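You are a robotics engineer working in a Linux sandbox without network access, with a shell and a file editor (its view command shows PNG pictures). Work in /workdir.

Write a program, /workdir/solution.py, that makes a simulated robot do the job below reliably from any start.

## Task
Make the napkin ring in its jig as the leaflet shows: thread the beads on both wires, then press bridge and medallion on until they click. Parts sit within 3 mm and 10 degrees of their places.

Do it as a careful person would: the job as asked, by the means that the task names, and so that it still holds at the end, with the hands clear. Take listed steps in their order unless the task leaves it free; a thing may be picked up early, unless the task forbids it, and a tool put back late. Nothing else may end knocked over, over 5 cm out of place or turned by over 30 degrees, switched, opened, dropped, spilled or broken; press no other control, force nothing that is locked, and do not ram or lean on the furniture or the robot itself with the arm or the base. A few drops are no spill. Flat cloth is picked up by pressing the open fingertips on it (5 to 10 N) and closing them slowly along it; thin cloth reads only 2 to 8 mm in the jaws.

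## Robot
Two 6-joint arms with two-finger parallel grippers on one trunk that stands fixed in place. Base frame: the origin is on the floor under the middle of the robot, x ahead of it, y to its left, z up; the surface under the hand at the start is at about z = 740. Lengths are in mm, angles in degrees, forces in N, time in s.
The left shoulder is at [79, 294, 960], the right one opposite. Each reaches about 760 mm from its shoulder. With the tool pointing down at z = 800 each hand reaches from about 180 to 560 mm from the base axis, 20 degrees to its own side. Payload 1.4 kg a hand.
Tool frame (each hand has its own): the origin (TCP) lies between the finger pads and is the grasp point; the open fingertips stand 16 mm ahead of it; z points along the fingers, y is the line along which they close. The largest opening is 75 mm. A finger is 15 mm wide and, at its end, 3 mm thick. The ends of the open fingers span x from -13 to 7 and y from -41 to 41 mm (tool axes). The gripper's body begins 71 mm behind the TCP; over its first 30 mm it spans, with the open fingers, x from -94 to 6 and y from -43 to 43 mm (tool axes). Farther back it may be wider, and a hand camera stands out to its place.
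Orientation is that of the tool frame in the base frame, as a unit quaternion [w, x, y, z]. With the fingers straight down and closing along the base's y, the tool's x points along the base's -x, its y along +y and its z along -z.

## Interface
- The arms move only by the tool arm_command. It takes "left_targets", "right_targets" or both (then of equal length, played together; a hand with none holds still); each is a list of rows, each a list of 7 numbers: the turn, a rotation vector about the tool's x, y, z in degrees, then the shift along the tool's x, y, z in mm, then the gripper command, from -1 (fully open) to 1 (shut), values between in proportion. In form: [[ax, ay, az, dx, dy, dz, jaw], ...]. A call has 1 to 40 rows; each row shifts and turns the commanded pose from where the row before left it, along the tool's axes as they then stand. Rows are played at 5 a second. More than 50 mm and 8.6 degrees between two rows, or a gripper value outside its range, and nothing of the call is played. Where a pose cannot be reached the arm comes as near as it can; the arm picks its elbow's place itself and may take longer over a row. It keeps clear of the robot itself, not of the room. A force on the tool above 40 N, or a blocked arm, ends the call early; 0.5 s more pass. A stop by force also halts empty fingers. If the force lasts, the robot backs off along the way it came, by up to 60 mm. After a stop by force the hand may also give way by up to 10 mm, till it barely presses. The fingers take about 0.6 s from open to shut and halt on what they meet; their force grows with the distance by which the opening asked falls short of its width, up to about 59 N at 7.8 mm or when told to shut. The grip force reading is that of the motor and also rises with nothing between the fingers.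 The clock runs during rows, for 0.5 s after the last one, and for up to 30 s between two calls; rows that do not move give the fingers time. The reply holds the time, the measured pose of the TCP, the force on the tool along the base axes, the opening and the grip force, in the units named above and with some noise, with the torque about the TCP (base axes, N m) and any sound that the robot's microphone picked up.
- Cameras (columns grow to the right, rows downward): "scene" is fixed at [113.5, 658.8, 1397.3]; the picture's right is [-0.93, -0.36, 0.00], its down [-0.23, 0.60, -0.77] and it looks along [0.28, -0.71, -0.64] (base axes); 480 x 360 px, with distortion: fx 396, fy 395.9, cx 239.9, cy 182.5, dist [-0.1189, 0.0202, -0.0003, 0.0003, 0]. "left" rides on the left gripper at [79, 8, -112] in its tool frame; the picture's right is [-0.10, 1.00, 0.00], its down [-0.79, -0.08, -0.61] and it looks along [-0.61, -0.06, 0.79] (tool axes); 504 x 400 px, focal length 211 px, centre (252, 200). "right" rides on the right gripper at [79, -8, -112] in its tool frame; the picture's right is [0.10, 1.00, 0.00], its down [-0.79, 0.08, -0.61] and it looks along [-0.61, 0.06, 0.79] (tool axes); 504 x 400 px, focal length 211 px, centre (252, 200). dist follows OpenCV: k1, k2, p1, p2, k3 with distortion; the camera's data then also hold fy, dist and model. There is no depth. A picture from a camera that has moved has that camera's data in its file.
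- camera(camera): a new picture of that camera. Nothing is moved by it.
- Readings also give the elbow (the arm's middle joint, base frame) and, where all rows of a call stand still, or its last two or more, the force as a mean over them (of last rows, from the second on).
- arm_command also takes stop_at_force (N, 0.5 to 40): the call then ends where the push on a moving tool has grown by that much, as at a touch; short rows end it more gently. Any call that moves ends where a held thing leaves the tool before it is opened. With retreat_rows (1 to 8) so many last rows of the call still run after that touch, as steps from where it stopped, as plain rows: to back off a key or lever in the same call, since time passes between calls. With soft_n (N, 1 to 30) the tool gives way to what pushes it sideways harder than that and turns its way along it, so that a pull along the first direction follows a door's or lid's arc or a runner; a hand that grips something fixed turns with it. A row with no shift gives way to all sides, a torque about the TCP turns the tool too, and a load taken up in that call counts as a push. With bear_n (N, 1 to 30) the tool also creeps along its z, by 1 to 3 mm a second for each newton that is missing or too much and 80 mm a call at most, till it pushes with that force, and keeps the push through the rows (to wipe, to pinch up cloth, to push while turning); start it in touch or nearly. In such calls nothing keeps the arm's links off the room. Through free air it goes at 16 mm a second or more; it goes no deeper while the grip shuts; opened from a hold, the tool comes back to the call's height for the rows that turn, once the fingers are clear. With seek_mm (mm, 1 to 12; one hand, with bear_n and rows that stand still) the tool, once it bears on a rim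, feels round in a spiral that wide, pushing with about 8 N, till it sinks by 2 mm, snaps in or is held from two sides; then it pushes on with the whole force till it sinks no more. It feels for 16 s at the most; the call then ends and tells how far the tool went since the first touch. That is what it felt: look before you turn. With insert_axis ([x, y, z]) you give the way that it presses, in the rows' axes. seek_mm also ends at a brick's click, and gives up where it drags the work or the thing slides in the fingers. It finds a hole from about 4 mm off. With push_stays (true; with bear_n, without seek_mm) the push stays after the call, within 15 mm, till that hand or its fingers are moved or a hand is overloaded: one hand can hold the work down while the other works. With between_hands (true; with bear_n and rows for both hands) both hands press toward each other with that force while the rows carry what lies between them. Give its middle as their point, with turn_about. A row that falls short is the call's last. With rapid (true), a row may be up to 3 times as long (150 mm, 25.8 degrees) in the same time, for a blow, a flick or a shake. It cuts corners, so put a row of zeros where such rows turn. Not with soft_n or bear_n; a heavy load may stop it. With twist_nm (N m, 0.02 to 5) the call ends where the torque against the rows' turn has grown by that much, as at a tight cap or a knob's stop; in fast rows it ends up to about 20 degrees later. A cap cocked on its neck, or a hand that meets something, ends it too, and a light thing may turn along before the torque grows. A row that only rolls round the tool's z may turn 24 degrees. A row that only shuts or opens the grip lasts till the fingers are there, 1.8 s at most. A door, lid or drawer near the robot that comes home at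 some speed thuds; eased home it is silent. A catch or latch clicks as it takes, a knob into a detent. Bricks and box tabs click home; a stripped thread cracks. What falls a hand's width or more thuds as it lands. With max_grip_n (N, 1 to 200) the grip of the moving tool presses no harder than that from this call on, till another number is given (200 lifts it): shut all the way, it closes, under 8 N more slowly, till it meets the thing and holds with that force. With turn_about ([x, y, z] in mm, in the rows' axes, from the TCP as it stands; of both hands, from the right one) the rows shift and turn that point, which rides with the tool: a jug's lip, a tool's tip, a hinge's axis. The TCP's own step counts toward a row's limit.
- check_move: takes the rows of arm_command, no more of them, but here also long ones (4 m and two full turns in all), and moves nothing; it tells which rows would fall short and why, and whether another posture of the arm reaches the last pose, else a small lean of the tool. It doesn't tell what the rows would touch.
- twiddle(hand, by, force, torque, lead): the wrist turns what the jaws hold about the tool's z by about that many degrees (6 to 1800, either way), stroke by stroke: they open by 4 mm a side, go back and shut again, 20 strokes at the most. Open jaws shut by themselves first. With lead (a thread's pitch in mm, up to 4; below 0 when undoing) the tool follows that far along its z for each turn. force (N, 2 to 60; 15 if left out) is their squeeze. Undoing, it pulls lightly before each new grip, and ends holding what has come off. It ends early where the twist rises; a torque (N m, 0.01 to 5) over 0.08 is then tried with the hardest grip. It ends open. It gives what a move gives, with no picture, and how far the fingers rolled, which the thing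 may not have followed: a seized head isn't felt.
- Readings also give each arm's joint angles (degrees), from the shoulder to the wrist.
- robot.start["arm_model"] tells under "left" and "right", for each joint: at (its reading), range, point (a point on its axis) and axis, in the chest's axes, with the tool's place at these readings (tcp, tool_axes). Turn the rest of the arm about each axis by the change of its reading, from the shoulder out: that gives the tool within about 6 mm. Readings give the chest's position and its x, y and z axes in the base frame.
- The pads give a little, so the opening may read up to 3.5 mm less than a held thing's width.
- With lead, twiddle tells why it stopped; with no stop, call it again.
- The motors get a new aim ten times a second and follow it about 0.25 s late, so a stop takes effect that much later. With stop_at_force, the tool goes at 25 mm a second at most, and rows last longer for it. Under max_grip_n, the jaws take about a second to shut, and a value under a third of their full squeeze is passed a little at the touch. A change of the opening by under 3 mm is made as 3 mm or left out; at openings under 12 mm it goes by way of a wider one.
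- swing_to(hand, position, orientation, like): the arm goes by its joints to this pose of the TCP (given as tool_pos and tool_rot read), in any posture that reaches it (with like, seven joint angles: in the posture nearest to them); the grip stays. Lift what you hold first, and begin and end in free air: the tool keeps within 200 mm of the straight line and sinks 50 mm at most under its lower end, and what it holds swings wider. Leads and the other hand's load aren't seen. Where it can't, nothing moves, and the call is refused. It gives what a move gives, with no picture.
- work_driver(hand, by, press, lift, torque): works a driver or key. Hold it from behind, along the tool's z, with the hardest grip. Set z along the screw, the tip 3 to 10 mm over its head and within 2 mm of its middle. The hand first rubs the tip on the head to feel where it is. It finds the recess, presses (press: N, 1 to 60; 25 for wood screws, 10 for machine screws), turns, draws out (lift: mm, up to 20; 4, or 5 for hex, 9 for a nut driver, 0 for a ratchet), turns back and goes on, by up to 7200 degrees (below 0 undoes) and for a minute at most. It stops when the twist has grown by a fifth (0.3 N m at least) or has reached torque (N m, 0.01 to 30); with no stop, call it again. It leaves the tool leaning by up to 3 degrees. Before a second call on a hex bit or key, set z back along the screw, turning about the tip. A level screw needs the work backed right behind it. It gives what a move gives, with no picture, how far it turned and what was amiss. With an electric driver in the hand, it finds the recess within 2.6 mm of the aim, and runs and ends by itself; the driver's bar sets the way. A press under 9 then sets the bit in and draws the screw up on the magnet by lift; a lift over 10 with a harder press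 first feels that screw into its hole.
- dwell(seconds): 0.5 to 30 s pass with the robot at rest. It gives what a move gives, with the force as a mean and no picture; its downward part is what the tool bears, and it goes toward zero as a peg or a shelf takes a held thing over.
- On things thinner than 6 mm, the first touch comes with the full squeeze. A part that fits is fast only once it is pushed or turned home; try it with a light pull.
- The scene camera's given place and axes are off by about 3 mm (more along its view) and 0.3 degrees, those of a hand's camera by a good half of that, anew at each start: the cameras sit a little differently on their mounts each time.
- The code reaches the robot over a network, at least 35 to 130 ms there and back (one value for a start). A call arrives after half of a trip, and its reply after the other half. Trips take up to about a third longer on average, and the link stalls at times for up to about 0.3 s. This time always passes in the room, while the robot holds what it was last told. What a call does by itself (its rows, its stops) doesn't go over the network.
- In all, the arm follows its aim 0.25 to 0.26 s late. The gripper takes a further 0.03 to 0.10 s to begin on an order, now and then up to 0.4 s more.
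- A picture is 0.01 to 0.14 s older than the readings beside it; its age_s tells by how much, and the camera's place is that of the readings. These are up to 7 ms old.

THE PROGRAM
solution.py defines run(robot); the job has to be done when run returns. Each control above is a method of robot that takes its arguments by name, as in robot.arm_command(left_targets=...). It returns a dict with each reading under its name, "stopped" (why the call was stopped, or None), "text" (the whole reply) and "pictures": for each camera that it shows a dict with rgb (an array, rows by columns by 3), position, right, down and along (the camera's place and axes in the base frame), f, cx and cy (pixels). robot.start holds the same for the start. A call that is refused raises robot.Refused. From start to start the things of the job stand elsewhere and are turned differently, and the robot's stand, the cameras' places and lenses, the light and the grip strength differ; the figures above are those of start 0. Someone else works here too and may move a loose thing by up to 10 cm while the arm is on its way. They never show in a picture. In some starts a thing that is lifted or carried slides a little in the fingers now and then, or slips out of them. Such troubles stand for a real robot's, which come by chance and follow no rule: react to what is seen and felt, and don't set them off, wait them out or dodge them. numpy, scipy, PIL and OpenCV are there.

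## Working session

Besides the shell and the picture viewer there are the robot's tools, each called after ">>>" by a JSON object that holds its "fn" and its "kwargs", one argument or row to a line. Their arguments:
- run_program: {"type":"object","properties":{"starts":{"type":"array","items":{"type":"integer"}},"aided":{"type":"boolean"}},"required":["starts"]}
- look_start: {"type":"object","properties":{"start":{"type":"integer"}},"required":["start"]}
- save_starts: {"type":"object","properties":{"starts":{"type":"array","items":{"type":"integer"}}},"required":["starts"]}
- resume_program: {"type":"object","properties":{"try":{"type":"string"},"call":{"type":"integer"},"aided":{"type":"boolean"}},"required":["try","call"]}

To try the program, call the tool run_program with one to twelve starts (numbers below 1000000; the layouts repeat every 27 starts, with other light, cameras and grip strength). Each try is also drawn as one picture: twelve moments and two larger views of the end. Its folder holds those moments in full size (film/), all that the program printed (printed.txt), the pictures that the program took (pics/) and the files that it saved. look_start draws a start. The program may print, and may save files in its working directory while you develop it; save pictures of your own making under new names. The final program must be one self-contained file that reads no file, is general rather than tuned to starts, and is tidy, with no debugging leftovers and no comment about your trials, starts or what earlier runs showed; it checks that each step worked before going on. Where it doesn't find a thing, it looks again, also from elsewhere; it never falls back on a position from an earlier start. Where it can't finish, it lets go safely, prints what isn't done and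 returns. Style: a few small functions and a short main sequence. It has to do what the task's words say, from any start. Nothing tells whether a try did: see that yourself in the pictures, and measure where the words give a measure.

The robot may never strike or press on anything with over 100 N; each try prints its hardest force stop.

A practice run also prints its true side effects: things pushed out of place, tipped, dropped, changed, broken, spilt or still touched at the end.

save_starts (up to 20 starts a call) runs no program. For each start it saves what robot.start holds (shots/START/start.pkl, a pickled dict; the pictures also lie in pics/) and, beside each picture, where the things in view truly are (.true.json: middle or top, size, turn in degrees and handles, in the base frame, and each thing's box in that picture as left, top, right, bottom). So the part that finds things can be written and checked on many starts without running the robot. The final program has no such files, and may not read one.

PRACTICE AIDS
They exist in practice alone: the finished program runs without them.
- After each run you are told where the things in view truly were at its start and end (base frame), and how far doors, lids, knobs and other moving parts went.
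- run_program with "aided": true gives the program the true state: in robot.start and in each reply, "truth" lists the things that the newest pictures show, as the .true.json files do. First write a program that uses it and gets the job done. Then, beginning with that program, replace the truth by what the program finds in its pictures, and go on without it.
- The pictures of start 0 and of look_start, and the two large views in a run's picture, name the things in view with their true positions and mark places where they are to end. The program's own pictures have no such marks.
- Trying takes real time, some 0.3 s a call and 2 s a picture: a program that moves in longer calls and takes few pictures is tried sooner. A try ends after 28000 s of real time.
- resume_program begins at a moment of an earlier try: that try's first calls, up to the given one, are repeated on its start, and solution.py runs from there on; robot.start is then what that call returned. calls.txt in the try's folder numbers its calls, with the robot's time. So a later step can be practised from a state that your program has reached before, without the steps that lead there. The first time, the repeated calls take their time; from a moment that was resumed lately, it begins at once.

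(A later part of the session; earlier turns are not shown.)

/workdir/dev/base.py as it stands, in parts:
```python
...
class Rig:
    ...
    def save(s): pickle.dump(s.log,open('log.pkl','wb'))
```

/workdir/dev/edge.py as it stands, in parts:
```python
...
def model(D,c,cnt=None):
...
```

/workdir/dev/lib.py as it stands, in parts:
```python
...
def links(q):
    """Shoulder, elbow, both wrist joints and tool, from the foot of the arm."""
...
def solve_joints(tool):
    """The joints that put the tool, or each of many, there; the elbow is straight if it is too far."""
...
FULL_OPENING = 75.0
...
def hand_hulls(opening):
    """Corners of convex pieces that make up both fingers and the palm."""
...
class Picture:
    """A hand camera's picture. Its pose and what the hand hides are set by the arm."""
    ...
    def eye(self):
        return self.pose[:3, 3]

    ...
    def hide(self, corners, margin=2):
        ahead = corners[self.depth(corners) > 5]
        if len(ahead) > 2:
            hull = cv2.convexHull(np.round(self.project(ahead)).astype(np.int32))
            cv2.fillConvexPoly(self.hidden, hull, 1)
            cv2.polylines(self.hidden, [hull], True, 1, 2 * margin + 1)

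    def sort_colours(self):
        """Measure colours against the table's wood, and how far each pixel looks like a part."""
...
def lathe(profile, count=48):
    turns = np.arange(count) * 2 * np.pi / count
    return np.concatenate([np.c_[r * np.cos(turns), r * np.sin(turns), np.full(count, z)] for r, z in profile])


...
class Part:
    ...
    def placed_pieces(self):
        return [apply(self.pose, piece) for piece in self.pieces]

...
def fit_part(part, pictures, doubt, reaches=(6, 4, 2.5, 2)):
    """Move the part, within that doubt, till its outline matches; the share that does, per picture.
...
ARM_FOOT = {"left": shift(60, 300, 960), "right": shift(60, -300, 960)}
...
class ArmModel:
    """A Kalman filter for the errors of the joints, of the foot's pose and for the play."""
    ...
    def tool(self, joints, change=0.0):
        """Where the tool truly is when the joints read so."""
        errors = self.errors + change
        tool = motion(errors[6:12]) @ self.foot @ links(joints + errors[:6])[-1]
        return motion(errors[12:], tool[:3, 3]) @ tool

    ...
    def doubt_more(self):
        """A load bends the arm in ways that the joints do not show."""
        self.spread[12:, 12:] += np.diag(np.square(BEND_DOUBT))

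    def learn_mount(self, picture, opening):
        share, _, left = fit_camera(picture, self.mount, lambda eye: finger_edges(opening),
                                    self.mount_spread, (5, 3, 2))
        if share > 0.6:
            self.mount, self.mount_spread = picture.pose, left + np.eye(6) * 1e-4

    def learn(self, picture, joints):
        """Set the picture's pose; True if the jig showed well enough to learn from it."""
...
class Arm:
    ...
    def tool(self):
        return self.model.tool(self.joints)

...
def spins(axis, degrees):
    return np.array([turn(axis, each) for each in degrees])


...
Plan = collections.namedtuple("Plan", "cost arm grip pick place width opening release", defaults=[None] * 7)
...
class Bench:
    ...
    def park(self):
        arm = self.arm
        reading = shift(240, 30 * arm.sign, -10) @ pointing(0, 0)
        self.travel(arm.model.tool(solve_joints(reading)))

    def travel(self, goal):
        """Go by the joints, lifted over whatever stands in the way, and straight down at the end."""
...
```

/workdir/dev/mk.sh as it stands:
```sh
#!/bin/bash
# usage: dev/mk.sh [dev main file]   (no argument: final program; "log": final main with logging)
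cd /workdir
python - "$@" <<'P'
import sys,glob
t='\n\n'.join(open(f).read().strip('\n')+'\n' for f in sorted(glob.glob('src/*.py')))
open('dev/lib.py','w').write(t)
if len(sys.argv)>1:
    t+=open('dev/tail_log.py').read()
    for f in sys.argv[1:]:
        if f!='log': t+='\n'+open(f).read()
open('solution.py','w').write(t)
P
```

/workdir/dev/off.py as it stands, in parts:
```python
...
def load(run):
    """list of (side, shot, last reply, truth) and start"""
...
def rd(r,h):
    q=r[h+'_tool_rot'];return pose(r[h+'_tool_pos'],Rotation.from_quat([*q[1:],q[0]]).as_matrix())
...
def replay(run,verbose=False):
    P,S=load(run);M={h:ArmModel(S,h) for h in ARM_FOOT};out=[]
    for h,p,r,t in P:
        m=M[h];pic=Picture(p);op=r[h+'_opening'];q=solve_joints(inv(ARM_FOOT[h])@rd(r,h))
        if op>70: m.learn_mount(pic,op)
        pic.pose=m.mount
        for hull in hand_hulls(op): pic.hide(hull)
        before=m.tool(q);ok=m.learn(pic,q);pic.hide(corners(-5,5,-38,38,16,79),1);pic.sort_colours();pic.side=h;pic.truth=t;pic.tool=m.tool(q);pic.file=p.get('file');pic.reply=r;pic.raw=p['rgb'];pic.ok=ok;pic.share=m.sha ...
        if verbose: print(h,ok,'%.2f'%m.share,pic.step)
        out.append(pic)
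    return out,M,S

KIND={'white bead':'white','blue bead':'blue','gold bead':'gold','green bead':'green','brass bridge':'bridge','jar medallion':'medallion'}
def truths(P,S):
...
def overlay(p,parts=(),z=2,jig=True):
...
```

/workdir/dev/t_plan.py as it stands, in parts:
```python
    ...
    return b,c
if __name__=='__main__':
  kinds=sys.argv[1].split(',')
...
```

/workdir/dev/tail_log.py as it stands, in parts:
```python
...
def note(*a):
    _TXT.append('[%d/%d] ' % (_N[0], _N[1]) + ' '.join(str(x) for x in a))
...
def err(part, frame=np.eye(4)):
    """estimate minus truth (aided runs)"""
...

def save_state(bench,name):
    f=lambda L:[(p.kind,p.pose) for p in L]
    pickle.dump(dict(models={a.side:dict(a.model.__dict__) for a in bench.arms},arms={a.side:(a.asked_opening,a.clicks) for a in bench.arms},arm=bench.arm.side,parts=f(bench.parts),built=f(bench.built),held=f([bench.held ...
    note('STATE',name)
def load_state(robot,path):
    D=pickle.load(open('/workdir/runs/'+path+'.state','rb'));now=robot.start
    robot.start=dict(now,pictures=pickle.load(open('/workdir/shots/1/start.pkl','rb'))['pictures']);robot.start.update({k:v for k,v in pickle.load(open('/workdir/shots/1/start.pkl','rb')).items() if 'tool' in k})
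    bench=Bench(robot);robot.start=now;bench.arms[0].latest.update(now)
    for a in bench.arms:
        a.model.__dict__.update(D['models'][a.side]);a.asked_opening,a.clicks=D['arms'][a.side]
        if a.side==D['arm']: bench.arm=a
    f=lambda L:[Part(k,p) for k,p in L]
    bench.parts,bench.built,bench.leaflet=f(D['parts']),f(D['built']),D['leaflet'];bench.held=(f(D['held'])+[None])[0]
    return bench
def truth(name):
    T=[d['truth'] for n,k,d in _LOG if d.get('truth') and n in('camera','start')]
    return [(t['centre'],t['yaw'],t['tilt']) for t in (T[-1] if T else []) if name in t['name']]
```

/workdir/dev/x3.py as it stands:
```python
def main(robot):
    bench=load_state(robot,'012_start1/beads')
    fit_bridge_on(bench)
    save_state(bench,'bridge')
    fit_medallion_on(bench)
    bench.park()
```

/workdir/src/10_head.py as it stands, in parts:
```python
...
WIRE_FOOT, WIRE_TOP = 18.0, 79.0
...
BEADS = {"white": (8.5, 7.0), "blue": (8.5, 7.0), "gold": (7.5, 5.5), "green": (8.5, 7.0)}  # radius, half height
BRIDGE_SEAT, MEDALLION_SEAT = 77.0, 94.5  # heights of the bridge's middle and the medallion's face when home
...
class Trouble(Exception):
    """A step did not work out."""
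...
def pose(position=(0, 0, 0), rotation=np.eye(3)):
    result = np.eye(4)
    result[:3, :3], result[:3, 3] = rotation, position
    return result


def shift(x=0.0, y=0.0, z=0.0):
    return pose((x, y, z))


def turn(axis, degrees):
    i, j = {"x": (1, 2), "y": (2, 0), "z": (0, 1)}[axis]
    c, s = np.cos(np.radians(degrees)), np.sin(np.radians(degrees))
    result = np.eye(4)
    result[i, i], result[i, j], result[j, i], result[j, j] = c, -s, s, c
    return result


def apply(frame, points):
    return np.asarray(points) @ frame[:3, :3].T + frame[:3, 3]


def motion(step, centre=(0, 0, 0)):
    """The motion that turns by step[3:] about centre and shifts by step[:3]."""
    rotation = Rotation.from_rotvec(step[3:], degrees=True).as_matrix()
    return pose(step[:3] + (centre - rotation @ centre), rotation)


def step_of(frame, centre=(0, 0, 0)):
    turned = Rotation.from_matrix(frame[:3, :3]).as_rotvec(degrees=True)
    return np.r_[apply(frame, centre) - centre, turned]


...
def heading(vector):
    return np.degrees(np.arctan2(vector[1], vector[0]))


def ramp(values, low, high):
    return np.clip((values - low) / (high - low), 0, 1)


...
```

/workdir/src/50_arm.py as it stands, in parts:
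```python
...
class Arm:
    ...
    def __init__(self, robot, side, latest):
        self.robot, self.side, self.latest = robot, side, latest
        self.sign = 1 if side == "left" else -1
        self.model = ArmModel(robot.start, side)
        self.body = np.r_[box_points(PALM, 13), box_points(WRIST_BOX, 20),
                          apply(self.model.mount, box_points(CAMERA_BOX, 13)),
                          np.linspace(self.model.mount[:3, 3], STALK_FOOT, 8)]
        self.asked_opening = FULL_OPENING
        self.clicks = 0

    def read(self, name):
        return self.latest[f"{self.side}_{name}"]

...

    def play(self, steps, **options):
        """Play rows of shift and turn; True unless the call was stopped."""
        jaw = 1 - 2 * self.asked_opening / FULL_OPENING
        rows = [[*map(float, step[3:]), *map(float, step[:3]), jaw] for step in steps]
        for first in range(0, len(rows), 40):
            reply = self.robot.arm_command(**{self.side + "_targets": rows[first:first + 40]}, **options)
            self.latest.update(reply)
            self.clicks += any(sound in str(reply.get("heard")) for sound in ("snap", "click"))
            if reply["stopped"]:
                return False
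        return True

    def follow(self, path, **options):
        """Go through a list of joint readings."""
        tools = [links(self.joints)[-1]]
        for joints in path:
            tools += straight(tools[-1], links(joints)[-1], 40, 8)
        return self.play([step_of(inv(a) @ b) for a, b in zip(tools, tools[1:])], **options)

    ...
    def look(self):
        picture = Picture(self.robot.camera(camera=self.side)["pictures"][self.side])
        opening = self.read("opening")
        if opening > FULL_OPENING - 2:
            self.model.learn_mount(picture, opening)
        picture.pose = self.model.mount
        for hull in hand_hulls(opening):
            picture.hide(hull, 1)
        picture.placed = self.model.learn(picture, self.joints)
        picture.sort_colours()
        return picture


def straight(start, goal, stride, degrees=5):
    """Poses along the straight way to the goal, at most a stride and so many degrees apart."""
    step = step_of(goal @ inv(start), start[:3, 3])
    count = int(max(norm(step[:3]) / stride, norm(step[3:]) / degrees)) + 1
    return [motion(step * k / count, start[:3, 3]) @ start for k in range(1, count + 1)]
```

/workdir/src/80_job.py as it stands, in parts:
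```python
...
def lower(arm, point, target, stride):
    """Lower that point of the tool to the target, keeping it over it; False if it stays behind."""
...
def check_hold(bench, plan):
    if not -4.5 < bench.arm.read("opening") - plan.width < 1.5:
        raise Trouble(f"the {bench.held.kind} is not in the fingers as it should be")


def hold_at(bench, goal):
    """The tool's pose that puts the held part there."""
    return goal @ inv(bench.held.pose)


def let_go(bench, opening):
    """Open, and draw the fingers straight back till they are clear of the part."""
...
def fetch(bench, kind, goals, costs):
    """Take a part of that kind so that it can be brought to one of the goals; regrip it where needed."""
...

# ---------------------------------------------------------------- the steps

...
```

View /workdir/v/a.png

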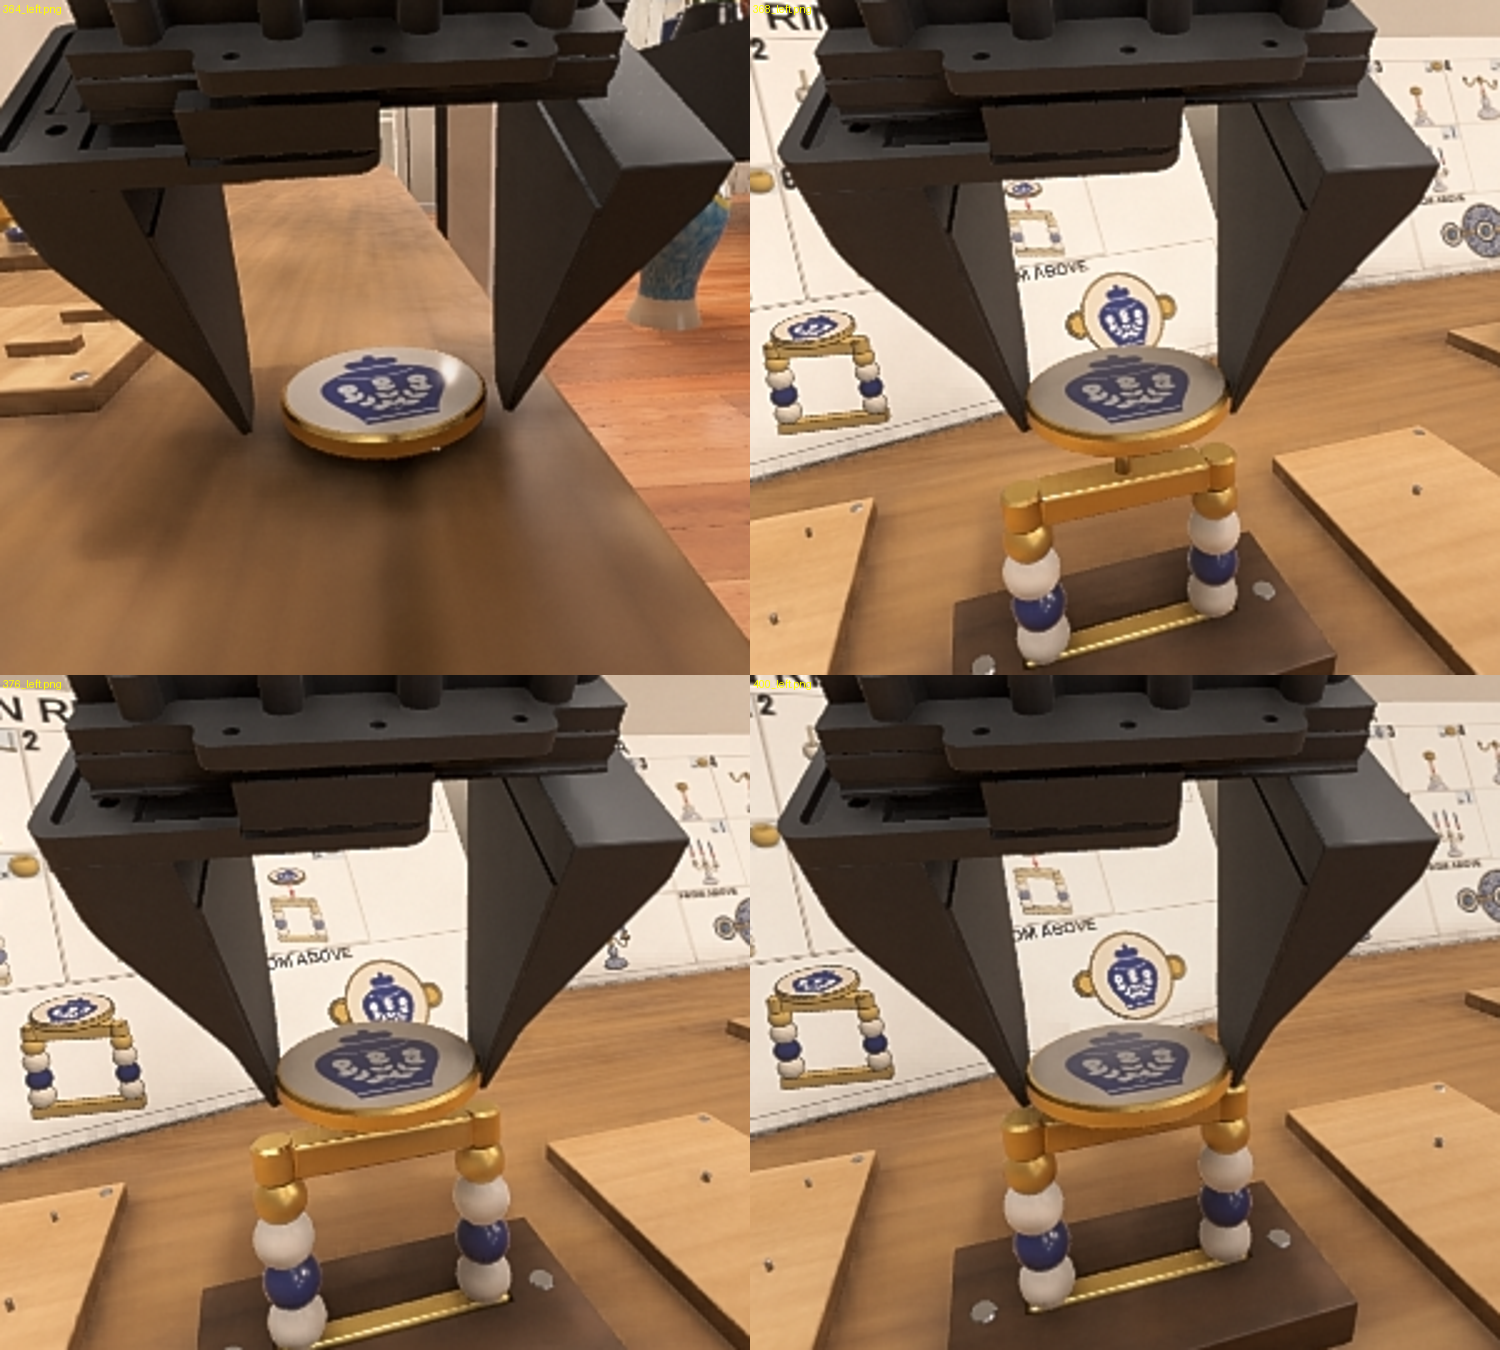

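```bash
cd /workdir && dev/mk.sh && cat > dev/t11.py <<'E'
from off import *
import pickle
def replay2(run,state):
    P,S=load(run);D=pickle.load(open('/workdir/runs/'+state+'.state','rb'))
    S1=pickle.load(open('/workdir/shots/1/start.pkl','rb'))
    M={h:ArmModel(S1,h) for h in ARM_FOOT};out=[]
    for h in M: M[h].__dict__.update(D['models'][h])
    for h,p,r,t in P:
        m=M[h];pic=Picture(p);op=r[h+'_opening'];q=solve_joints(inv(ARM_FOOT[h])@rd(r,h))
        if op>73: m.learn_mount(pic,op)
        pic.pose=m.mount
        for hull in hand_hulls(op): pic.hide(hull,1)
        if op<60: m.doubt_more()
        before=m.tool(q);ok=m.learn(pic,q);pic.sort_colours();pic.side=h;pic.truth=t;pic.tool=m.tool(q);pic.file=p.get('file');pic.reply=r;pic.raw=p['rgb'];pic.ok=ok;pic.share=m.share;pic.step=step_of(m.tool(q)@inv(before),before[:3,3])
        out.append(pic)
    return out,M
if __name__=='__main__':
    P,M=replay2('/workdir/runs/017_start1','012_start1/beads')
    for p in P: print(p.file[-14:],p.ok,round(p.share,2),p.step,p.tool[:3,3])
    D=pickle.load(open('/workdir/runs/017_start1/medallion_over.state','rb'));held=D['held'][0][1]
    ims=[]
    for p in P[-6:-1]:
        m=Part('medallion',p.tool@held);b=m.pose.copy()
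        s=fit_part(m,[p],[3,3,3,3,3,0.01],(4,3,2,2))
        print(p.file[-14:],s,b[:3,3],m.middle,'inhand',step_of(inv(p.tool)@m.pose@inv(held),held[:3,3]),[(np.array(t['centre'])-[525,50,734],t['tilt']) for t in p.truth if 'medal' in t['name']])
        br=Part('bridge',shift(z=77)@turn('z',90))
        for piece in m.placed_pieces(): p.hide(piece,1)
        s=fit_part(br,[p],[3,3,.1,1,1,2],(4,3,2,2));print('   bridge',s,br.middle,[(np.array(t['centre'])-[525,50,743],t['tilt']) for t in p.truth if 'bridge' in t['name']])
        ims.append(overlay(p,[m,br],4)[500:1300,650:1400])
    Image.fromarray(np.vstack([np.hstack(ims[1:3]),np.hstack(ims[3:5])])).save('/workdir/v/a.png')
E
cd dev && python t11.py
```

```text
s/283_left.png True 0.96 [ 0.27 -0.54  1.21 -0.03 -0.19 -0.25] [-98.94  82.99  61.04]
s/285_left.png True 0.93 [-0.64 -2.19  0.33 -0.34  0.07  0.04] [-102.27   79.25   60.74]
s/289_left.png True 0.95 [0.88 1.88 0.06 0.11 0.01 0.37] [-115.99   82.73   49.77]
s/297_left.png True 0.96 [ 0.   -0.14 -0.04  0.06 -0.09 -0.04] [-118.15   80.77   17.32]
s/301_left.png True 0.99 [ 0.03  0.73 -0.31  0.14  0.09  0.03] [-125.83   50.72   35.24]
s/311_left.png True 0.89 [ 0.76  0.59  0.05  0.09 -0.06 -0.17] [-106.98   41.86   63.41]
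s/313_left.png True 0.94 [-1.51 -2.85  0.06 -0.19  0.03 -0.21] [-112.45   36.82   60.24]
/317_right.png True 1.0 [ 0.09  2.54  1.31  0.45 -0.19  0.16] [-105.64   42.7    53.19]
/324_right.png True 0.99 [ 1.24 -0.87 -0.23 -0.08 -0.16 -0.13] [-103.72   38.5    18.16]
/328_right.png True 0.58 [ 0.17 -0.99 -0.38 -0.15  0.14  0.19] [-10.93  -7.65  97.56]
/343_right.png False 0.55 [-0.23  0.2   0.03  0.01  0.01 -0.  ] [-12.17  -4.76  77.42]
/349_right.png True 0.6 [ 2.28 -0.11 -0.78 -0.23  0.27  0.03] [-29.42  -4.04  79.05]
/352_right.png True 0.92 [-3.68  2.49  1.52  0.48 -0.2   0.03] [-177.85  -82.53   69.62]
/355_right.png True 0.71 [ 1.75 -2.72 -0.2  -0.15 -0.19 -0.22] [-172.51  -87.64   66.52]
s/359_left.png True 0.92 [ 1.5   2.55 -0.81  0.31 -0.09  0.17] [-175.2  -76.1   50. ]
s/364_left.png True 0.77 [-0.16 -0.13 -0.05 -0.03  0.   -0.02] [-174.27  -80.34   17.29]
s/368_left.png True 0.89 [-1.69 -0.76  0.12 -0.15  0.21 -0.02] [ -7.1   -1.01 115.98]
s/376_left.png True 0.87 [ 1.49  1.52  1.15 -0.03 -0.28  0.28] [  2.45   0.2  105.27]
s/378_left.png True 0.89 [-0.84 -0.36 -1.96  0.05  0.32 -0.28] [ -9.52   3.09 105.79]
s/400_left.png True 0.89 [ 3.57  0.49  1.97 -0.06 -0.84  0.29] [-4.53  0.98 99.25]
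s/406_left.png True 0.87 [-3.98 -0.66 -2.04  0.08  0.6  -0.28] [-26.16   3.59 106.13]
s/364_left.png [0.93] [-173.96  -85.31   12.04] [-175.25  -88.3     9.52] inhand [-1.27 -1.48  3.63  0.49 -2.98 -0.29] [(array([-174.,  -85.,   12.]), 0)]
   bridge [0.] [ 0.  0. 77.] [(array([ 0.,  0., 77.]), 0)]
s/368_left.png [0.47] [ -2.26  -1.96 110.69] [ -2.02  -1.62 110.34] inhand [ 0.02  0.39  0.39 -3.31 -1.48  1.88] [(array([ -1.,  -2., 111.]), 1)]
   bridge [0.76] [-1.21 -0.14 76.97] [(array([ 0.,  0., 77.]), 0)]
s/376_left.png [0.48] [  7.66  -0.65 100.32] [ 8.84 -0.4  99.25] inhand [-0.35  0.44  1.51 -3.28 -1.47  2.16] [(array([  9.,  -1., 101.]), 4)]
   bridge [0.79] [ 3.29 -0.38 76.99] [(array([ 6.,  0., 77.]), 5)]
s/378_left.png [0.48] [ -4.57   2.27 100.59] [ -4.19   2.37 100.3 ] inhand [-0.16  0.16  0.43 -2.84 -2.12  1.66] [(array([ -4.,   2., 101.]), 1)]
   bridge [0.85] [-2.42 -0.11 76.98] [(array([ 0.,  0., 77.]), 0)]
s/400_left.png [0.53] [ 0.41  0.13 94.04] [ 0.12  0.71 94.74] inhand [-0.02  0.53 -0.8  -3.2  -1.06  1.87] [(array([ 1.,  0., 94.]), 1)]
   bridge [0.93] [-1.33 -0.19 76.96] [(array([ 1.,  0., 77.]), 1)]
```

View /workdir/v/a.png

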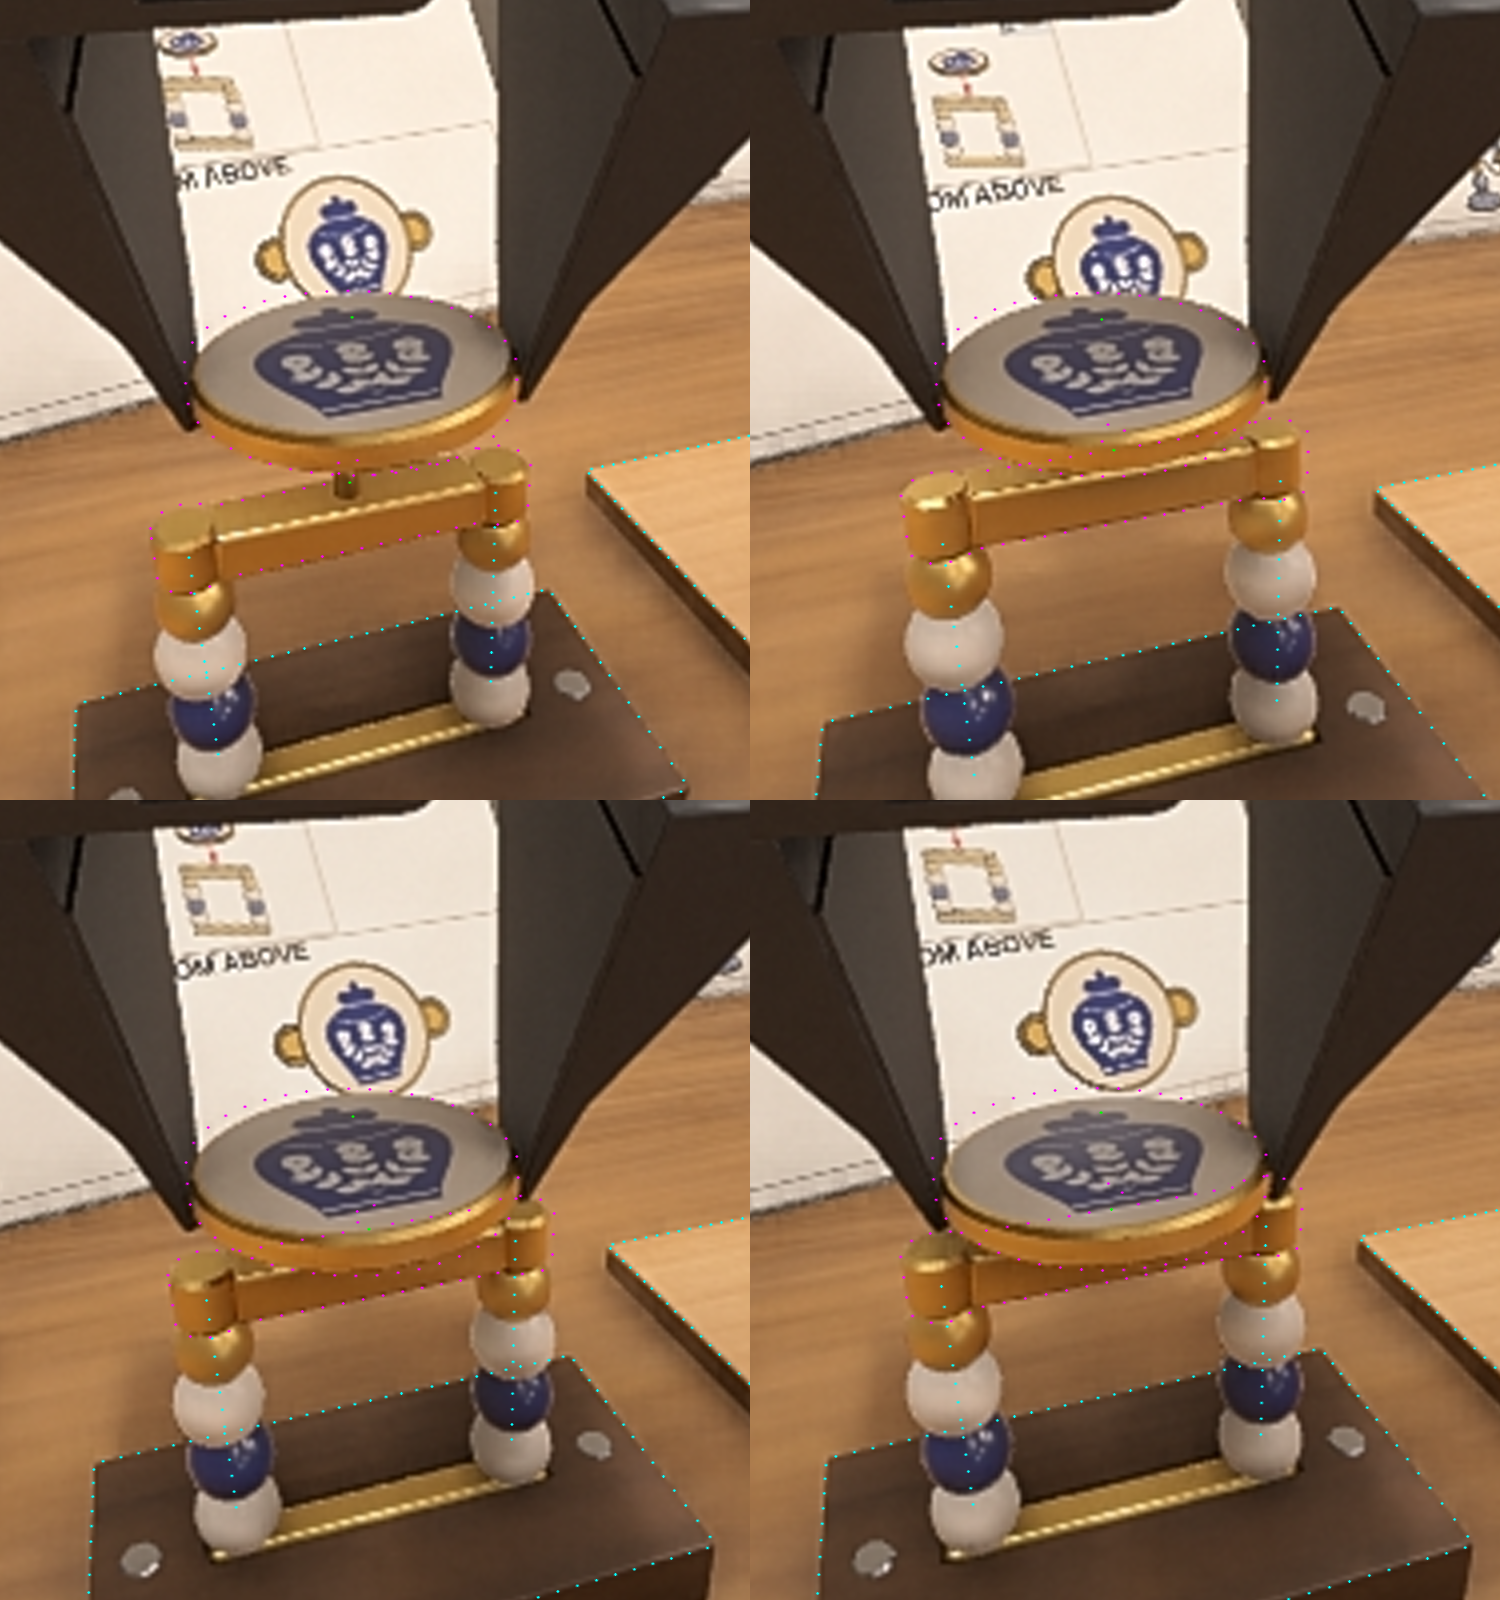

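```bash
cd /workdir/dev && cat > t12.py <<'E'
from t11 import *
L=pickle.load(open('/workdir/runs/017_start1/log.pkl','rb'))
D=pickle.load(open('/workdir/runs/017_start1/medallion_over.state','rb'));held=D['held'][0][1]
S1=pickle.load(open('/workdir/shots/1/start.pkl','rb'));m=ArmModel(S1,'left');m.__dict__.update(D['models']['left'])
last=None
for i,(n,k,d) in enumerate(L):
    if i<82 or i>116: continue
    if n=='camera': print(i,'camera',[(np.array(t['centre'])-[525,50,734],t['tilt']) for t in d['truth'] if 'medal' in t['name']]);continue
    q=solve_joints(inv(ARM_FOOT['left'])@rd(d,'left'));T=m.tool(q)
    rows=np.array(k['left_targets']);s=T[:3,:3]@rows[:,3:6].sum(0)
    print(i,'cmd',s,'->',(T@held)[:3,3],'F',d['left_ft_force'],'q',q.round(1),k.get('bear_n',''))
E
python t12.py
```

```text
82 cmd [ 0.08  0.05 20.  ] -> [-176.44  -84.96   30.9 ] F [1.5, -2.0, -0.7] q [-47.1  35.7 107.7   9.5  16.8  37.1] 
83 cmd [ 70.84 175.4   67.82] -> [ -2.26  -1.96 110.69] F [1.0, -0.1, 0.3] q [-31.9  41.7  77.5  29.7 -11.9 -17.5] 
84 camera [(array([ -1.,  -2., 111.]), 1)]
85 cmd [ 1.64  1.93 -7.68] -> [ -1.2    0.04 102.04] F [-4.5, 2.1, 0.1] q [-32.   41.9  79.4  27.2 -13.  -17.9] 
86 cmd [ 0.9  -0.03  0.72] -> [  0.02  -0.16 103.32] F [-1.4, 1.8, 0.1] q [-32.   41.9  79.   27.3 -13.1 -17.9] 
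87 cmd [-0.01  0.09 -3.  ] -> [  1.33  -0.34 100.52] F [-0.3, 0.8, 0.0] q [-31.9  42.4  78.9  27.  -13.1 -18. ] 
88 cmd [-0.76  0.19 -3.01] -> [  3.52  -0.69 100.2 ] F [3.2, -2.2, 2.4] q [-31.9  42.2  79.6  25.7 -13.3 -17.9] 
89 cmd [-2.06  0.39 -3.04] -> [ 5.63 -1.03 99.77] F [2.6, -0.9, 4.6] q [-31.9  42.   80.5  24.1 -13.7 -17.9] 
90 cmd [-3.34  0.61 -3.05] -> [ 6.13 -2.19 99.15] F [-1.2, 1.8, 6.5] q [-32.1  41.6  81.6  22.5 -13.9 -17.9] 
91 camera [(array([  9.,  -1., 101.]), 4)]
92 cmd [ 0.58 -0.16 11.99] -> [ -5.21   1.11 101.41] F [2.0, -1.9, -1.0] q [-32.2  40.8  81.4  26.  -13.3 -18.2] 
93 camera [(array([ -4.,   2., 101.]), 1)]
94 cmd [ 4.77 -1.7   1.82] -> [ -0.63  -0.26 105.  ] F [-2.9, 1.4, 0.1] q [-32.1  41.6  79.4  27.2 -13.3 -18.1] 
95 cmd [ 1.34 -0.67 -0.88] -> [  1.96  -1.14 104.79] F [-2.9, 1.6, -0.1] q [-32.   42.2  78.4  27.6 -13.2 -18. ] 
96 cmd [-0.61 -0.01 -0.73] -> [  0.65  -0.64 103.61] F [0.5, -0.3, 0.7] q [-32.   42.   78.9  27.3 -13.2 -18.1] 
97 cmd [ 0.38 -0.38  0.16] -> [  0.65  -0.64 103.51] F [0.4, 0.0, 0.6] q [-32.   42.   78.9  27.3 -13.2 -18.1] 
98 cmd [ 0.38 -0.38  0.24] -> [  1.77  -1.23 103.99] F [-1.5, 0.8, 0.6] q [-32.   42.2  78.5  27.4 -13.3 -18.1] 
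99 cmd [-0.38  0.05 -3.  ] -> [  1.07  -0.9  101.2 ] F [0.4, -0.5, 0.0] q [-32.1  42.4  78.8  27.1 -13.3 -18.2] 
100 cmd [ 0.04 -0.15 -3.  ] -> [ 1.65 -1.19 99.  ] F [-0.7, 0.5, 1.6] q [-32.   42.7  78.7  27.  -13.3 -18.1] 
101 cmd [-0.29  0.03 -3.  ] -> [ 2.2  -0.37 96.38] F [-0.9, 0.8, 1.9] q [-32.   42.9  79.   26.5 -13.5 -18. ] 
102 cmd [-0.62 -0.47 -1.56] -> [ 1.64 -1.17 95.06] F [-0.2, -0.3, 2.8] q [-32.1  42.9  79.4  26.  -13.5 -18.1] 
103 cmd [-2.23  0.1   0.02] -> [ 4.83 -1.11 93.98] F [-2.9, 1.3, 5.9] q [-32.   43.2  79.3  25.2 -13.5 -17.6] 5
104 cmd [-5.38  0.03  0.05] -> [ 4.21 -2.41 93.14] F [-0.4, -0.2, 9.9] q [-32.   42.8  80.3  24.  -13.1 -17.5] 8
105 cmd [-4.73  1.25  0.13] -> [ 3.98 -2.63 92.25] F [0.1, 0.3, 11.9] q [-32.   42.9  80.4  23.9 -13.  -17.4] 11
106 cmd [-4.53  1.41  0.1 ] -> [ 4.12 -2.33 91.64] F [1.3, 1.2, 15.0] q [-32.   42.9  80.6  23.6 -13.1 -17.6] 14
107 cmd [-4.64  1.15  0.16] -> [ 3.41 -2.48 90.5 ] F [-1.6, 1.9, 16.7] q [-32.   43.3  80.   24.3 -13.  -17.6] 17
108 cmd [-3.99  1.29  0.06] -> [ 2.89 -2.07 89.86] F [-2.1, 2.7, 19.5] q [-32.1  43.   80.7  23.8 -13.3 -17.8] 20
109 cmd [-3.43  0.91  0.1 ] -> [ 3.   -1.63 88.05] F [-1.4, 2.7, 22.2] q [-32.1  43.2  80.7  23.6 -13.5 -17.8] 23
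110 cmd [-3.54  0.51  0.09] -> [ 3.03 -0.9  85.24] F [-0.8, 2.6, 25.2] q [-32.   43.2  81.5  22.6 -13.2 -17.7] 26
111 cmd [-3.56 -0.23  0.26] -> [-2.84 -2.2  90.01] F [1.4, 1.1, 13.5] q [-32.   43.6  78.7  27.3 -12.1 -18. ] 13.0
112 cmd [ 2.07  1.03 -0.11] -> [-2.56 -2.02 92.43] F [4.0, 0.6, 2.0] q [-31.9  43.4  78.5  27.6 -12.  -18. ] 1
113 cmd [ 1.79  0.85 -0.08] -> [-3.89 -1.54 92.82] F [4.8, -1.8, 3.9] q [-32.1  42.6  80.1  26.3 -12.5 -18.1] 1
114 camera [(array([ 1.,  0., 94.]), 1)]
115 cmd [0. 0. 0.] -> [-13.82   1.93  91.13] F [1.7, -0.6, 9.0] q [-32.2  42.3  80.4  28.5 -12.  -17.8] 
116 cmd [ 7.31 -2.64  0.81] -> [-12.63   3.26  90.24] F [-3.0, 1.8, 7.2] q [-32.   43.8  77.5  31.4 -11.9 -17.5] 
```

```bash
cd /workdir/dev && cat > t13.py <<'E'
from off import *
import pickle
def jac(q):
    T=links(q)[-1];return np.transpose([step_of(links(q+0.01*e)[-1]@inv(T),T[:3,3])/0.01 for e in np.eye(6)])
X=[];Y=[]
for run in ['012_start1','016_start1','017_start1']:
    L=[l for l in pickle.load(open('/workdir/runs/'+run+'/log.pkl','rb')) if l[0]=='arm_command']
    for (n0,k0,d0),(n,k,d) in zip(L,L[1:]):
        h='left' if 'left_targets' in k else 'right'
        if d['stopped'] or 'bear_n' in k or 'bear_n' in k0: continue
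        rows=np.array(k[h+'_targets'])
        if abs(rows[:,:6].sum(0)).max()>5: continue
        def st(d):
            q=solve_joints(inv(ARM_FOOT[h])@rd(d,h));J=jac(q)
            tau=(np.r_[np.array(d[h+'_ft_force'])/1000,np.radians(d[h+'_torque'])]@J)*180/np.pi
            return q,tau
        q0,t0=st(d0);q1,t1=st(d);T=links(q0)[-1]
        for r in rows: T=T@motion(np.r_[r[3:6],r[:3]])
        X.append(np.radians(solve_joints(T)-q1));Y.append(t1-t0)
X=np.array(X);Y=np.array(Y);print(len(X))
for j in range(6):
    k=X[:,j]@Y[:,j]/(X[:,j]@X[:,j]);print(j,round(k,1),'corr',np.corrcoef(X[:,j],Y[:,j])[0,1].round(2),'sd deg',np.degrees(X[:,j].std()).round(2),'sd tau',Y[:,j].std().round(2))
E
python t13.py
```

```text
163
0 -17.2 corr -0.04 sd deg 0.06 sd tau 0.4
1 -54.8 corr -0.26 sd deg 0.13 sd tau 0.5
2 68.5 corr 0.38 sd deg 0.25 sd tau 0.81
3 -29.8 corr -0.26 sd deg 0.31 sd tau 0.62
4 1.6 corr 0.02 sd deg 0.12 sd tau 0.15
5 -5.7 corr -0.22 sd deg 0.18 sd tau 0.08
```

```bash
cd /workdir/dev && cat > t14.py <<'E'
from off import *
import pickle
def jac(q):
    T=links(q)[-1];return np.transpose([step_of(links(q+0.01*e)[-1]@inv(T),T[:3,3])/0.01 for e in np.eye(6)])
L=pickle.load(open('/workdir/runs/017_start1/log.pkl','rb'))
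def st(d,h):
    q=solve_joints(inv(ARM_FOOT[h])@rd(d,h));J=jac(q)
    return q,(np.r_[np.array(d[h+'_ft_force'])/1000,np.radians(d[h+'_torque'])]@J)*180/np.pi
def seq(a,b,h):
    q,t0=st(L[a][2],h);T=links(q)[-1]
    for n,k,d in L[a+1:b+1]:
        if n=='camera':continue
        for r in np.array(k[h+'_targets']): T=T@motion(np.r_[r[3:6],r[:3]])
        q,t=st(d,h);print('defl',q-solve_joints(T),'tau',t,'T',d[h+'_torque'],k.get('bear_n',''))
seq(85,102,'left');print()
seq(46,53,'right')
E
python t14.py
```

```text
defl [-0.02 -0.05  0.01 -0.09 -0.09 -0.08] tau [ 0.47  0.14  0.58  0.44 -0.15  0.05] T [-0.03, -0.02, 0.0] 
defl [ 0.02  0.19 -0.45  0.14 -0.11 -0.16] tau [ 0.29  0.12  0.26  0.2  -0.12  0.06] T [0.05, 0.03, 0.0] 
defl [ 0.04 -0.07 -0.34 -0.54 -0.35 -0.07] tau [-0.2  -1.61 -1.94 -1.06  0.05 -0.06] T [0.0, 0.04, -0.01] 
defl [ 0.09 -0.13 -0.52 -1.25 -0.64 -0.02] tau [ 0.25 -2.58 -2.3  -0.98 -0.13 -0.01] T [0.0, 0.07, -0.01] 
defl [ 0.08 -0.07 -0.86 -1.83 -0.77  0.14] tau [ 0.49 -3.09 -1.56 -0.18 -0.3   0.11] T [0.02, 0.03, -0.04] 
defl [-0.    0.1   0.2  -0.52 -0.16 -0.15] tau [-0.38  0.17 -0.54 -0.56  0.16 -0.05] T [-0.02, -0.04, -0.03] 
defl [ 0.02 -0.14  0.3  -0.48 -0.19 -0.11] tau [-0.17  0.25  0.9   0.68  0.07  0.07] T [-0.04, -0.01, -0.06] 
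defl [ 0.07  0.08 -0.22 -0.19 -0.16 -0.07] tau [-0.01  0.37  1.    0.74 -0.02  0.05] T [0.0, -0.02, 0.0] 
defl [ 0.09 -0.02  0.01 -0.23 -0.11 -0.07] tau [ 0.   -0.35 -0.34 -0.13 -0.02  0.  ] T [0.04, 0.05, 0.01] 
defl [ 0.11 -0.12  0.25 -0.37 -0.1  -0.06] tau [ 0.11 -0.34 -0.3  -0.13 -0.05 -0.  ] T [0.0, 0.0, 0.01] 
defl [ 0.12 -0.04  0.1  -0.39 -0.17 -0.14] tau [ 0.02 -0.08  0.35  0.37 -0.05  0.01] T [0.04, 0.03, 0.04] 
defl [ 0.09 -0.06  0.03 -0.15 -0.25 -0.17] tau [-0.13 -0.06 -0.17 -0.13  0.02 -0.  ] T [0.03, -0.01, 0.0] 
defl [ 0.11  0.04 -0.39  0.25 -0.16 -0.06] tau [ 0.05 -0.67 -0.22  0.1  -0.04  0.02] T [0.01, 0.05, 0.0] 
defl [ 0.14  0.05 -0.46  0.3  -0.39  0.03] tau [ 0.16 -0.81 -0.24  0.12 -0.1   0.02] T [0.01, 0.02, 0.02] 
defl [ 0.12 -0.07 -0.29  0.09 -0.34  0.02] tau [-0.2  -1.31 -0.8  -0.13  0.01  0.02] T [0.06, 0.1, -0.01] 
Traceback (most recent call last):
  File "/workdir/dev/t14.py", line 16, in <module>
    seq(46,53,'right')
    ~~~^^^^^^^^^^^^^^^
  File "/workdir/dev/t14.py", line 10, in seq
    q,t0=st(L[a][2],h);T=links(q)[-1]
         ~~^^^^^^^^^^^
  File "/workdir/dev/t14.py", line 7, in st
    q=solve_joints(inv(ARM_FOOT[h])@rd(d,h));J=jac(q)
                                    ~~^^^^^
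  File "/workdir/dev/off.py", line 18, in rd
    q=r[h+'_tool_rot'];return pose(r[h+'_tool_pos'],Rotation.from_quat([*q[1:],q[0]]).as_matrix())
      ~^^^^^^^^^^^^^^^
KeyError: 'right_tool_rot'
```

```bash
cd /workdir
python - <<'E'
import re
p='src/50_arm.py';s=open(p).read()
s=s.replace('''        self.clicks = 0

''','''        self.clicks = 0
        self.aim = np.eye(4)

''',1)
old=s[s.index('    def play('):s.index('    def follow(')]
new='''    def listen(self, reply):
        self.clicks += any(sound in str(reply.get("heard")) for sound in ("snap", "click"))
        return reply

    def play(self, steps, **options):
        """Play rows of shift and turn; True unless the call was stopped."""
        jaw = 1 - 2 * self.asked_opening / FULL_OPENING
        rows = [[*map(float, step[3:]), *map(float, step[:3]), jaw] for step in steps]
        self.aim = functools.reduce(np.matmul, map(motion, steps), self.aim)
        for first in range(0, len(rows), 40):
            reply = self.robot.arm_command(**{self.side + "_targets": rows[first:first + 40]}, **options)
            self.latest.update(self.listen(reply))
            if reply["stopped"]:
                return False
        return True

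    def ease(self, goal):
        """Take the aim, which lies beyond the tool while it presses, back to the goal."""
        aims = [self.aim] + straight(self.aim, goal, 3, 1.5)
        self.play([step_of(inv(a) @ b) for a, b in zip(aims, aims[1:])])

'''
s=s.replace(old,new)
s=s.replace('Picture(self.robot.camera(camera=self.side)["pictures"][self.side])','Picture(self.listen(self.robot.camera(camera=self.side))["pictures"][self.side])')
open(p,'w').write(s)

p='src/80_job.py';s=open(p).read()
i=s.index('# ---------------------------------------------------------------- the steps')
open(p,'w').write(s[:i].rstrip()+'\n')
open('src/85_steps.py','w').write('''# ---------------------------------------------------------------- putting parts on

TRIES_ROUND = np.r_[[(0, 0, 0)], lathe([(2.0, 0)], 6)[[3, 0, 2, 5, 1, 4]], apply(turn("z", 20), lathe([(4.0, 0)], 9))]


def held_middle(bench):
    return apply(bench.arm.tool, bench.held.middle)


def steer(bench, goal, drop):
    """Correct the held part's place and lean, and go down as far as it is over the goal; how much it lagged."""
    tool, middle = bench.arm.tool, held_middle(bench)
    step = step_of(hold_at(bench, goal) @ inv(tool), middle)
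    drop *= ramp(norm(step[:2]), 1.8, 0.7)
    step = 0.65 * step * (1, 1, 0, 1, 1, 1) - (0, 0, drop, 0, 0, 0)
    if not bench.arm.play([step_of(inv(tool) @ motion(step, middle) @ tool) / 2] * 2):
        raise Trouble(f"the {bench.arm.side} arm was stopped over the ring")
    note('   steer', round(drop, 1), held_middle(bench), step[3:] / 0.65, bench.arm.read('ft_force'))
    return drop + held_middle(bench)[2] - middle[2]


def look_under_load(bench):
    bench.arm.model.doubt_more()
    bench.look()
    note('  look', round(bench.arm.model.share, 2), held_middle(bench), err(bench.held, bench.arm.tool), truth('frame'))


def slip_on(bench, plan, touch, depth):
    """Lower the held part past the height where a miss would stop it; after a miss try beside."""
    arm, clicks = bench.arm, bench.arm.clicks
    bench.travel(hold_at(bench, shift(z=touch + 9 - plan.place[2, 3]) @ plan.place))
    for offset in TRIES_ROUND:
        check_hold(bench, plan)
        look_under_load(bench)
        arm.aim, start, lag = arm.tool, arm.tool, 0.0
        for _ in range(30):
            lag = max(lag + steer(bench, shift(*offset) @ plan.place, 2.0), 0)
            if arm.clicks > clicks or held_middle(bench)[2] < touch - depth:
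                return
            if lag > 3.5:
                break
        look_under_load(bench)
        if held_middle(bench)[2] < touch - 2:
            return
        note('MISS', offset)
        arm.ease(shift(z=touch + 9 - apply(start, bench.held.middle)[2]) @ start)
    raise Trouble(f"the {bench.held.kind} did not go on")


def thread_bead(bench, colour, y):
    half = BEADS[colour][1]
    seat = WIRE_FOOT + half + sum(2 * BEADS[bead.kind][1] for bead in bench.built if bead.middle[1] == y)
    goals = shift(0, y, WIRE_TOP + half) @ spins("z", range(0, 360, 10))
    plan = fetch(bench, colour, goals, np.zeros(len(goals)))
    slip_on(bench, plan, WIRE_TOP + half, 6)
    lower(bench.arm, bench.held.middle, np.array([0, y, seat + 8]), 25)
    bead = let_go(bench, plan.release)
    bead.pose = shift(0, y, seat)
    picture = bench.arm.look()
    note('seat', fit_part(Part(colour, shift(0, y, seat)), [picture], [1, 1, 1, .01, .01, .01], (3, 2)), err(bead))
    bench.built.append(bead)


def press(bench, plan, clicks):
    """Press harder and harder till it clicks, keeping the ring upright; then take the load off again."""
    arm = bench.arm
    for count in range(60):
        if arm.clicks > clicks or arm.read("ft_force")[2] > 25:
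            break
        steer(bench, plan.place, 1.5)
        if count % 3 == 2:
            look_under_load(bench)
    note('pressed', arm.clicks - clicks, arm.read('ft_force'))
    arm.ease(hold_at(bench, plan.place))
    look_under_load(bench)
    for _ in range(2):
        steer(bench, plan.place, 0)


def press_on(bench, kind, goals, costs, rise):
    """Put the part on, from that much over its seat, and press it home."""
    plan = fetch(bench, kind, goals, costs)
    arm, clicks = bench.arm, bench.arm.clicks
    save_state(bench, kind + '_held', plan)
    finish_on(bench, plan, rise)


def finish_on(bench, plan, rise):
    arm, clicks, kind = bench.arm, bench.arm.clicks, bench.held.kind
    slip_on(bench, plan, plan.place[2, 3] + rise, rise)
    press(bench, plan, clicks)
    part = let_go(bench, plan.release)
    part.pose = pose(plan.place[:3, 3]) @ turn("z", heading(plan.place[:, 0]))
    bench.built.append(part)
    bench.look()
    note('after', err(part), truth('frame'))
    if arm.clicks == clicks:
        raise Trouble(f"the {kind} did not click")


def fit_bridge_on(bench):
    rolls = np.array([0, 4, -4, 8, -8])
    goals = np.concatenate([shift(z=BRIDGE_SEAT) @ turn("z", yaw) @ spins("x", rolls) for yaw in (90, -90)])
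    press_on(bench, "bridge", goals, np.tile((rolls / 6) ** 2, 2), 7.0)


def fit_medallion_on(bench):
    press_on(bench, "medallion", shift(z=MEDALLION_SEAT)[None], np.zeros(1), 5.5)
''')
p='dev/tail_log.py';s=open(p).read()
s=s.replace("def save_state(bench,name):","def save_state(bench,name,plan=None):")
s=s.replace("leaflet=bench.leaflet),open(name","leaflet=bench.leaflet,taken_at=bench.taken_at,plan=plan and tuple(plan._replace(arm=plan.arm.side))),open(name")
s=s.replace("bench.held=(f(D['held'])+[None])[0]\n","bench.held=(f(D['held'])+[None])[0];bench.taken_at=D.get('taken_at');bench.plan=D.get('plan') and Plan(*D['plan'])._replace(arm=bench.arm)\n")
open(p,'w').write(s)
E
cat > dev/x3.py <<'E'
def main(robot):
    bench=load_state(robot,'012_start1/beads')
    fit_bridge_on(bench)
    save_state(bench,'bridge')
    fit_medallion_on(bench)
    bench.park()
E
dev/mk.sh dev/x3.py; python -c "import solution"
```

```text
(no output)
```

>>> {"fn": "resume_program", "kwargs": {
  "try": "012_start1",
  "call": 241,
  "aided": true
}}

```text
start 1: the program ran to its end; ended at 541 s after 170 calls; force stops 0; side effects: none; picture: runs/018_start1/film.png
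truly, at the start (base frame, mm): white bead middle [572.0, -111.0, 757.0], turned -135.0 degrees; white bead middle [586.0, 157.0, 757.0], turned -117.0 degrees; blue bead middle [516.0, -99.0, 757.0], turned 65.0 degrees; blue bead middle [445.0, 34.0, 747.0], turned 141.0 degrees; white bead middle [430.0, 81.0, 747.0], turned -119.0 degrees; white bead middle [600.0, 106.0, 747.0], turned 70.0 degrees; gold bead middle [349.0, -94.0, 745.0], turned -163.0 degrees; gold bead middle [608.0, -97.0, 755.0], turned 108.0 degrees; brass bridge middle [425.0, 136.0, 746.0], turned -176.0 degrees; jar medallion middle [351.0, -35.0, 746.0], turned -167.0 degrees; brass ring frame middle [525.0, 50.0, 785.0], turned -90.0 degrees; green bead middle [477.0, 176.0, 757.0], turned 180.0 degrees; drip pan middle [598.0, -315.0, 758.0], turned 180.0 degrees; green bead middle [573.0, 224.0, 757.0], turned 180.0 degrees
truly, at the end (base frame, mm): white bead middle [525.0, 81.0, 793.0], turned -95.0 degrees; white bead middle [525.0, 20.0, 793.0], turned -135.0 degrees; blue bead middle [525.0, 20.0, 779.0], turned 83.0 degrees; blue bead middle [525.0, 80.0, 779.0], turned 156.0 degrees; white bead middle [525.0, 80.0, 765.0], turned -107.0 degrees; white bead middle [525.0, 20.0, 765.0], turned 72.0 degrees; gold bead middle [525.0, 20.0, 805.0], turned -158.0 degrees; gold bead middle [525.0, 80.0, 805.0], turned 127.0 degrees; brass bridge middle [525.0, 50.0, 820.0], turned 90.0 degrees; jar medallion middle [525.0, 50.0, 828.0], turned -90.0 degrees; green bead middle [477.0, 176.0, 757.0], turned 180.0 degrees; green bead middle [573.0, 224.0, 757.0], turned 180.0 degrees; drip pan middle [598.0, -315.0, 758.0], turned 180.0 degrees; drip pan middle [598.0, -400.0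, 758.0], turned 180.0 degrees; small roof middle [620.0, 403.0, 762.0], turned -95.0 degrees; drip pan middle [598.0, -485.0, 758.0], turned 180.0 degrees
```

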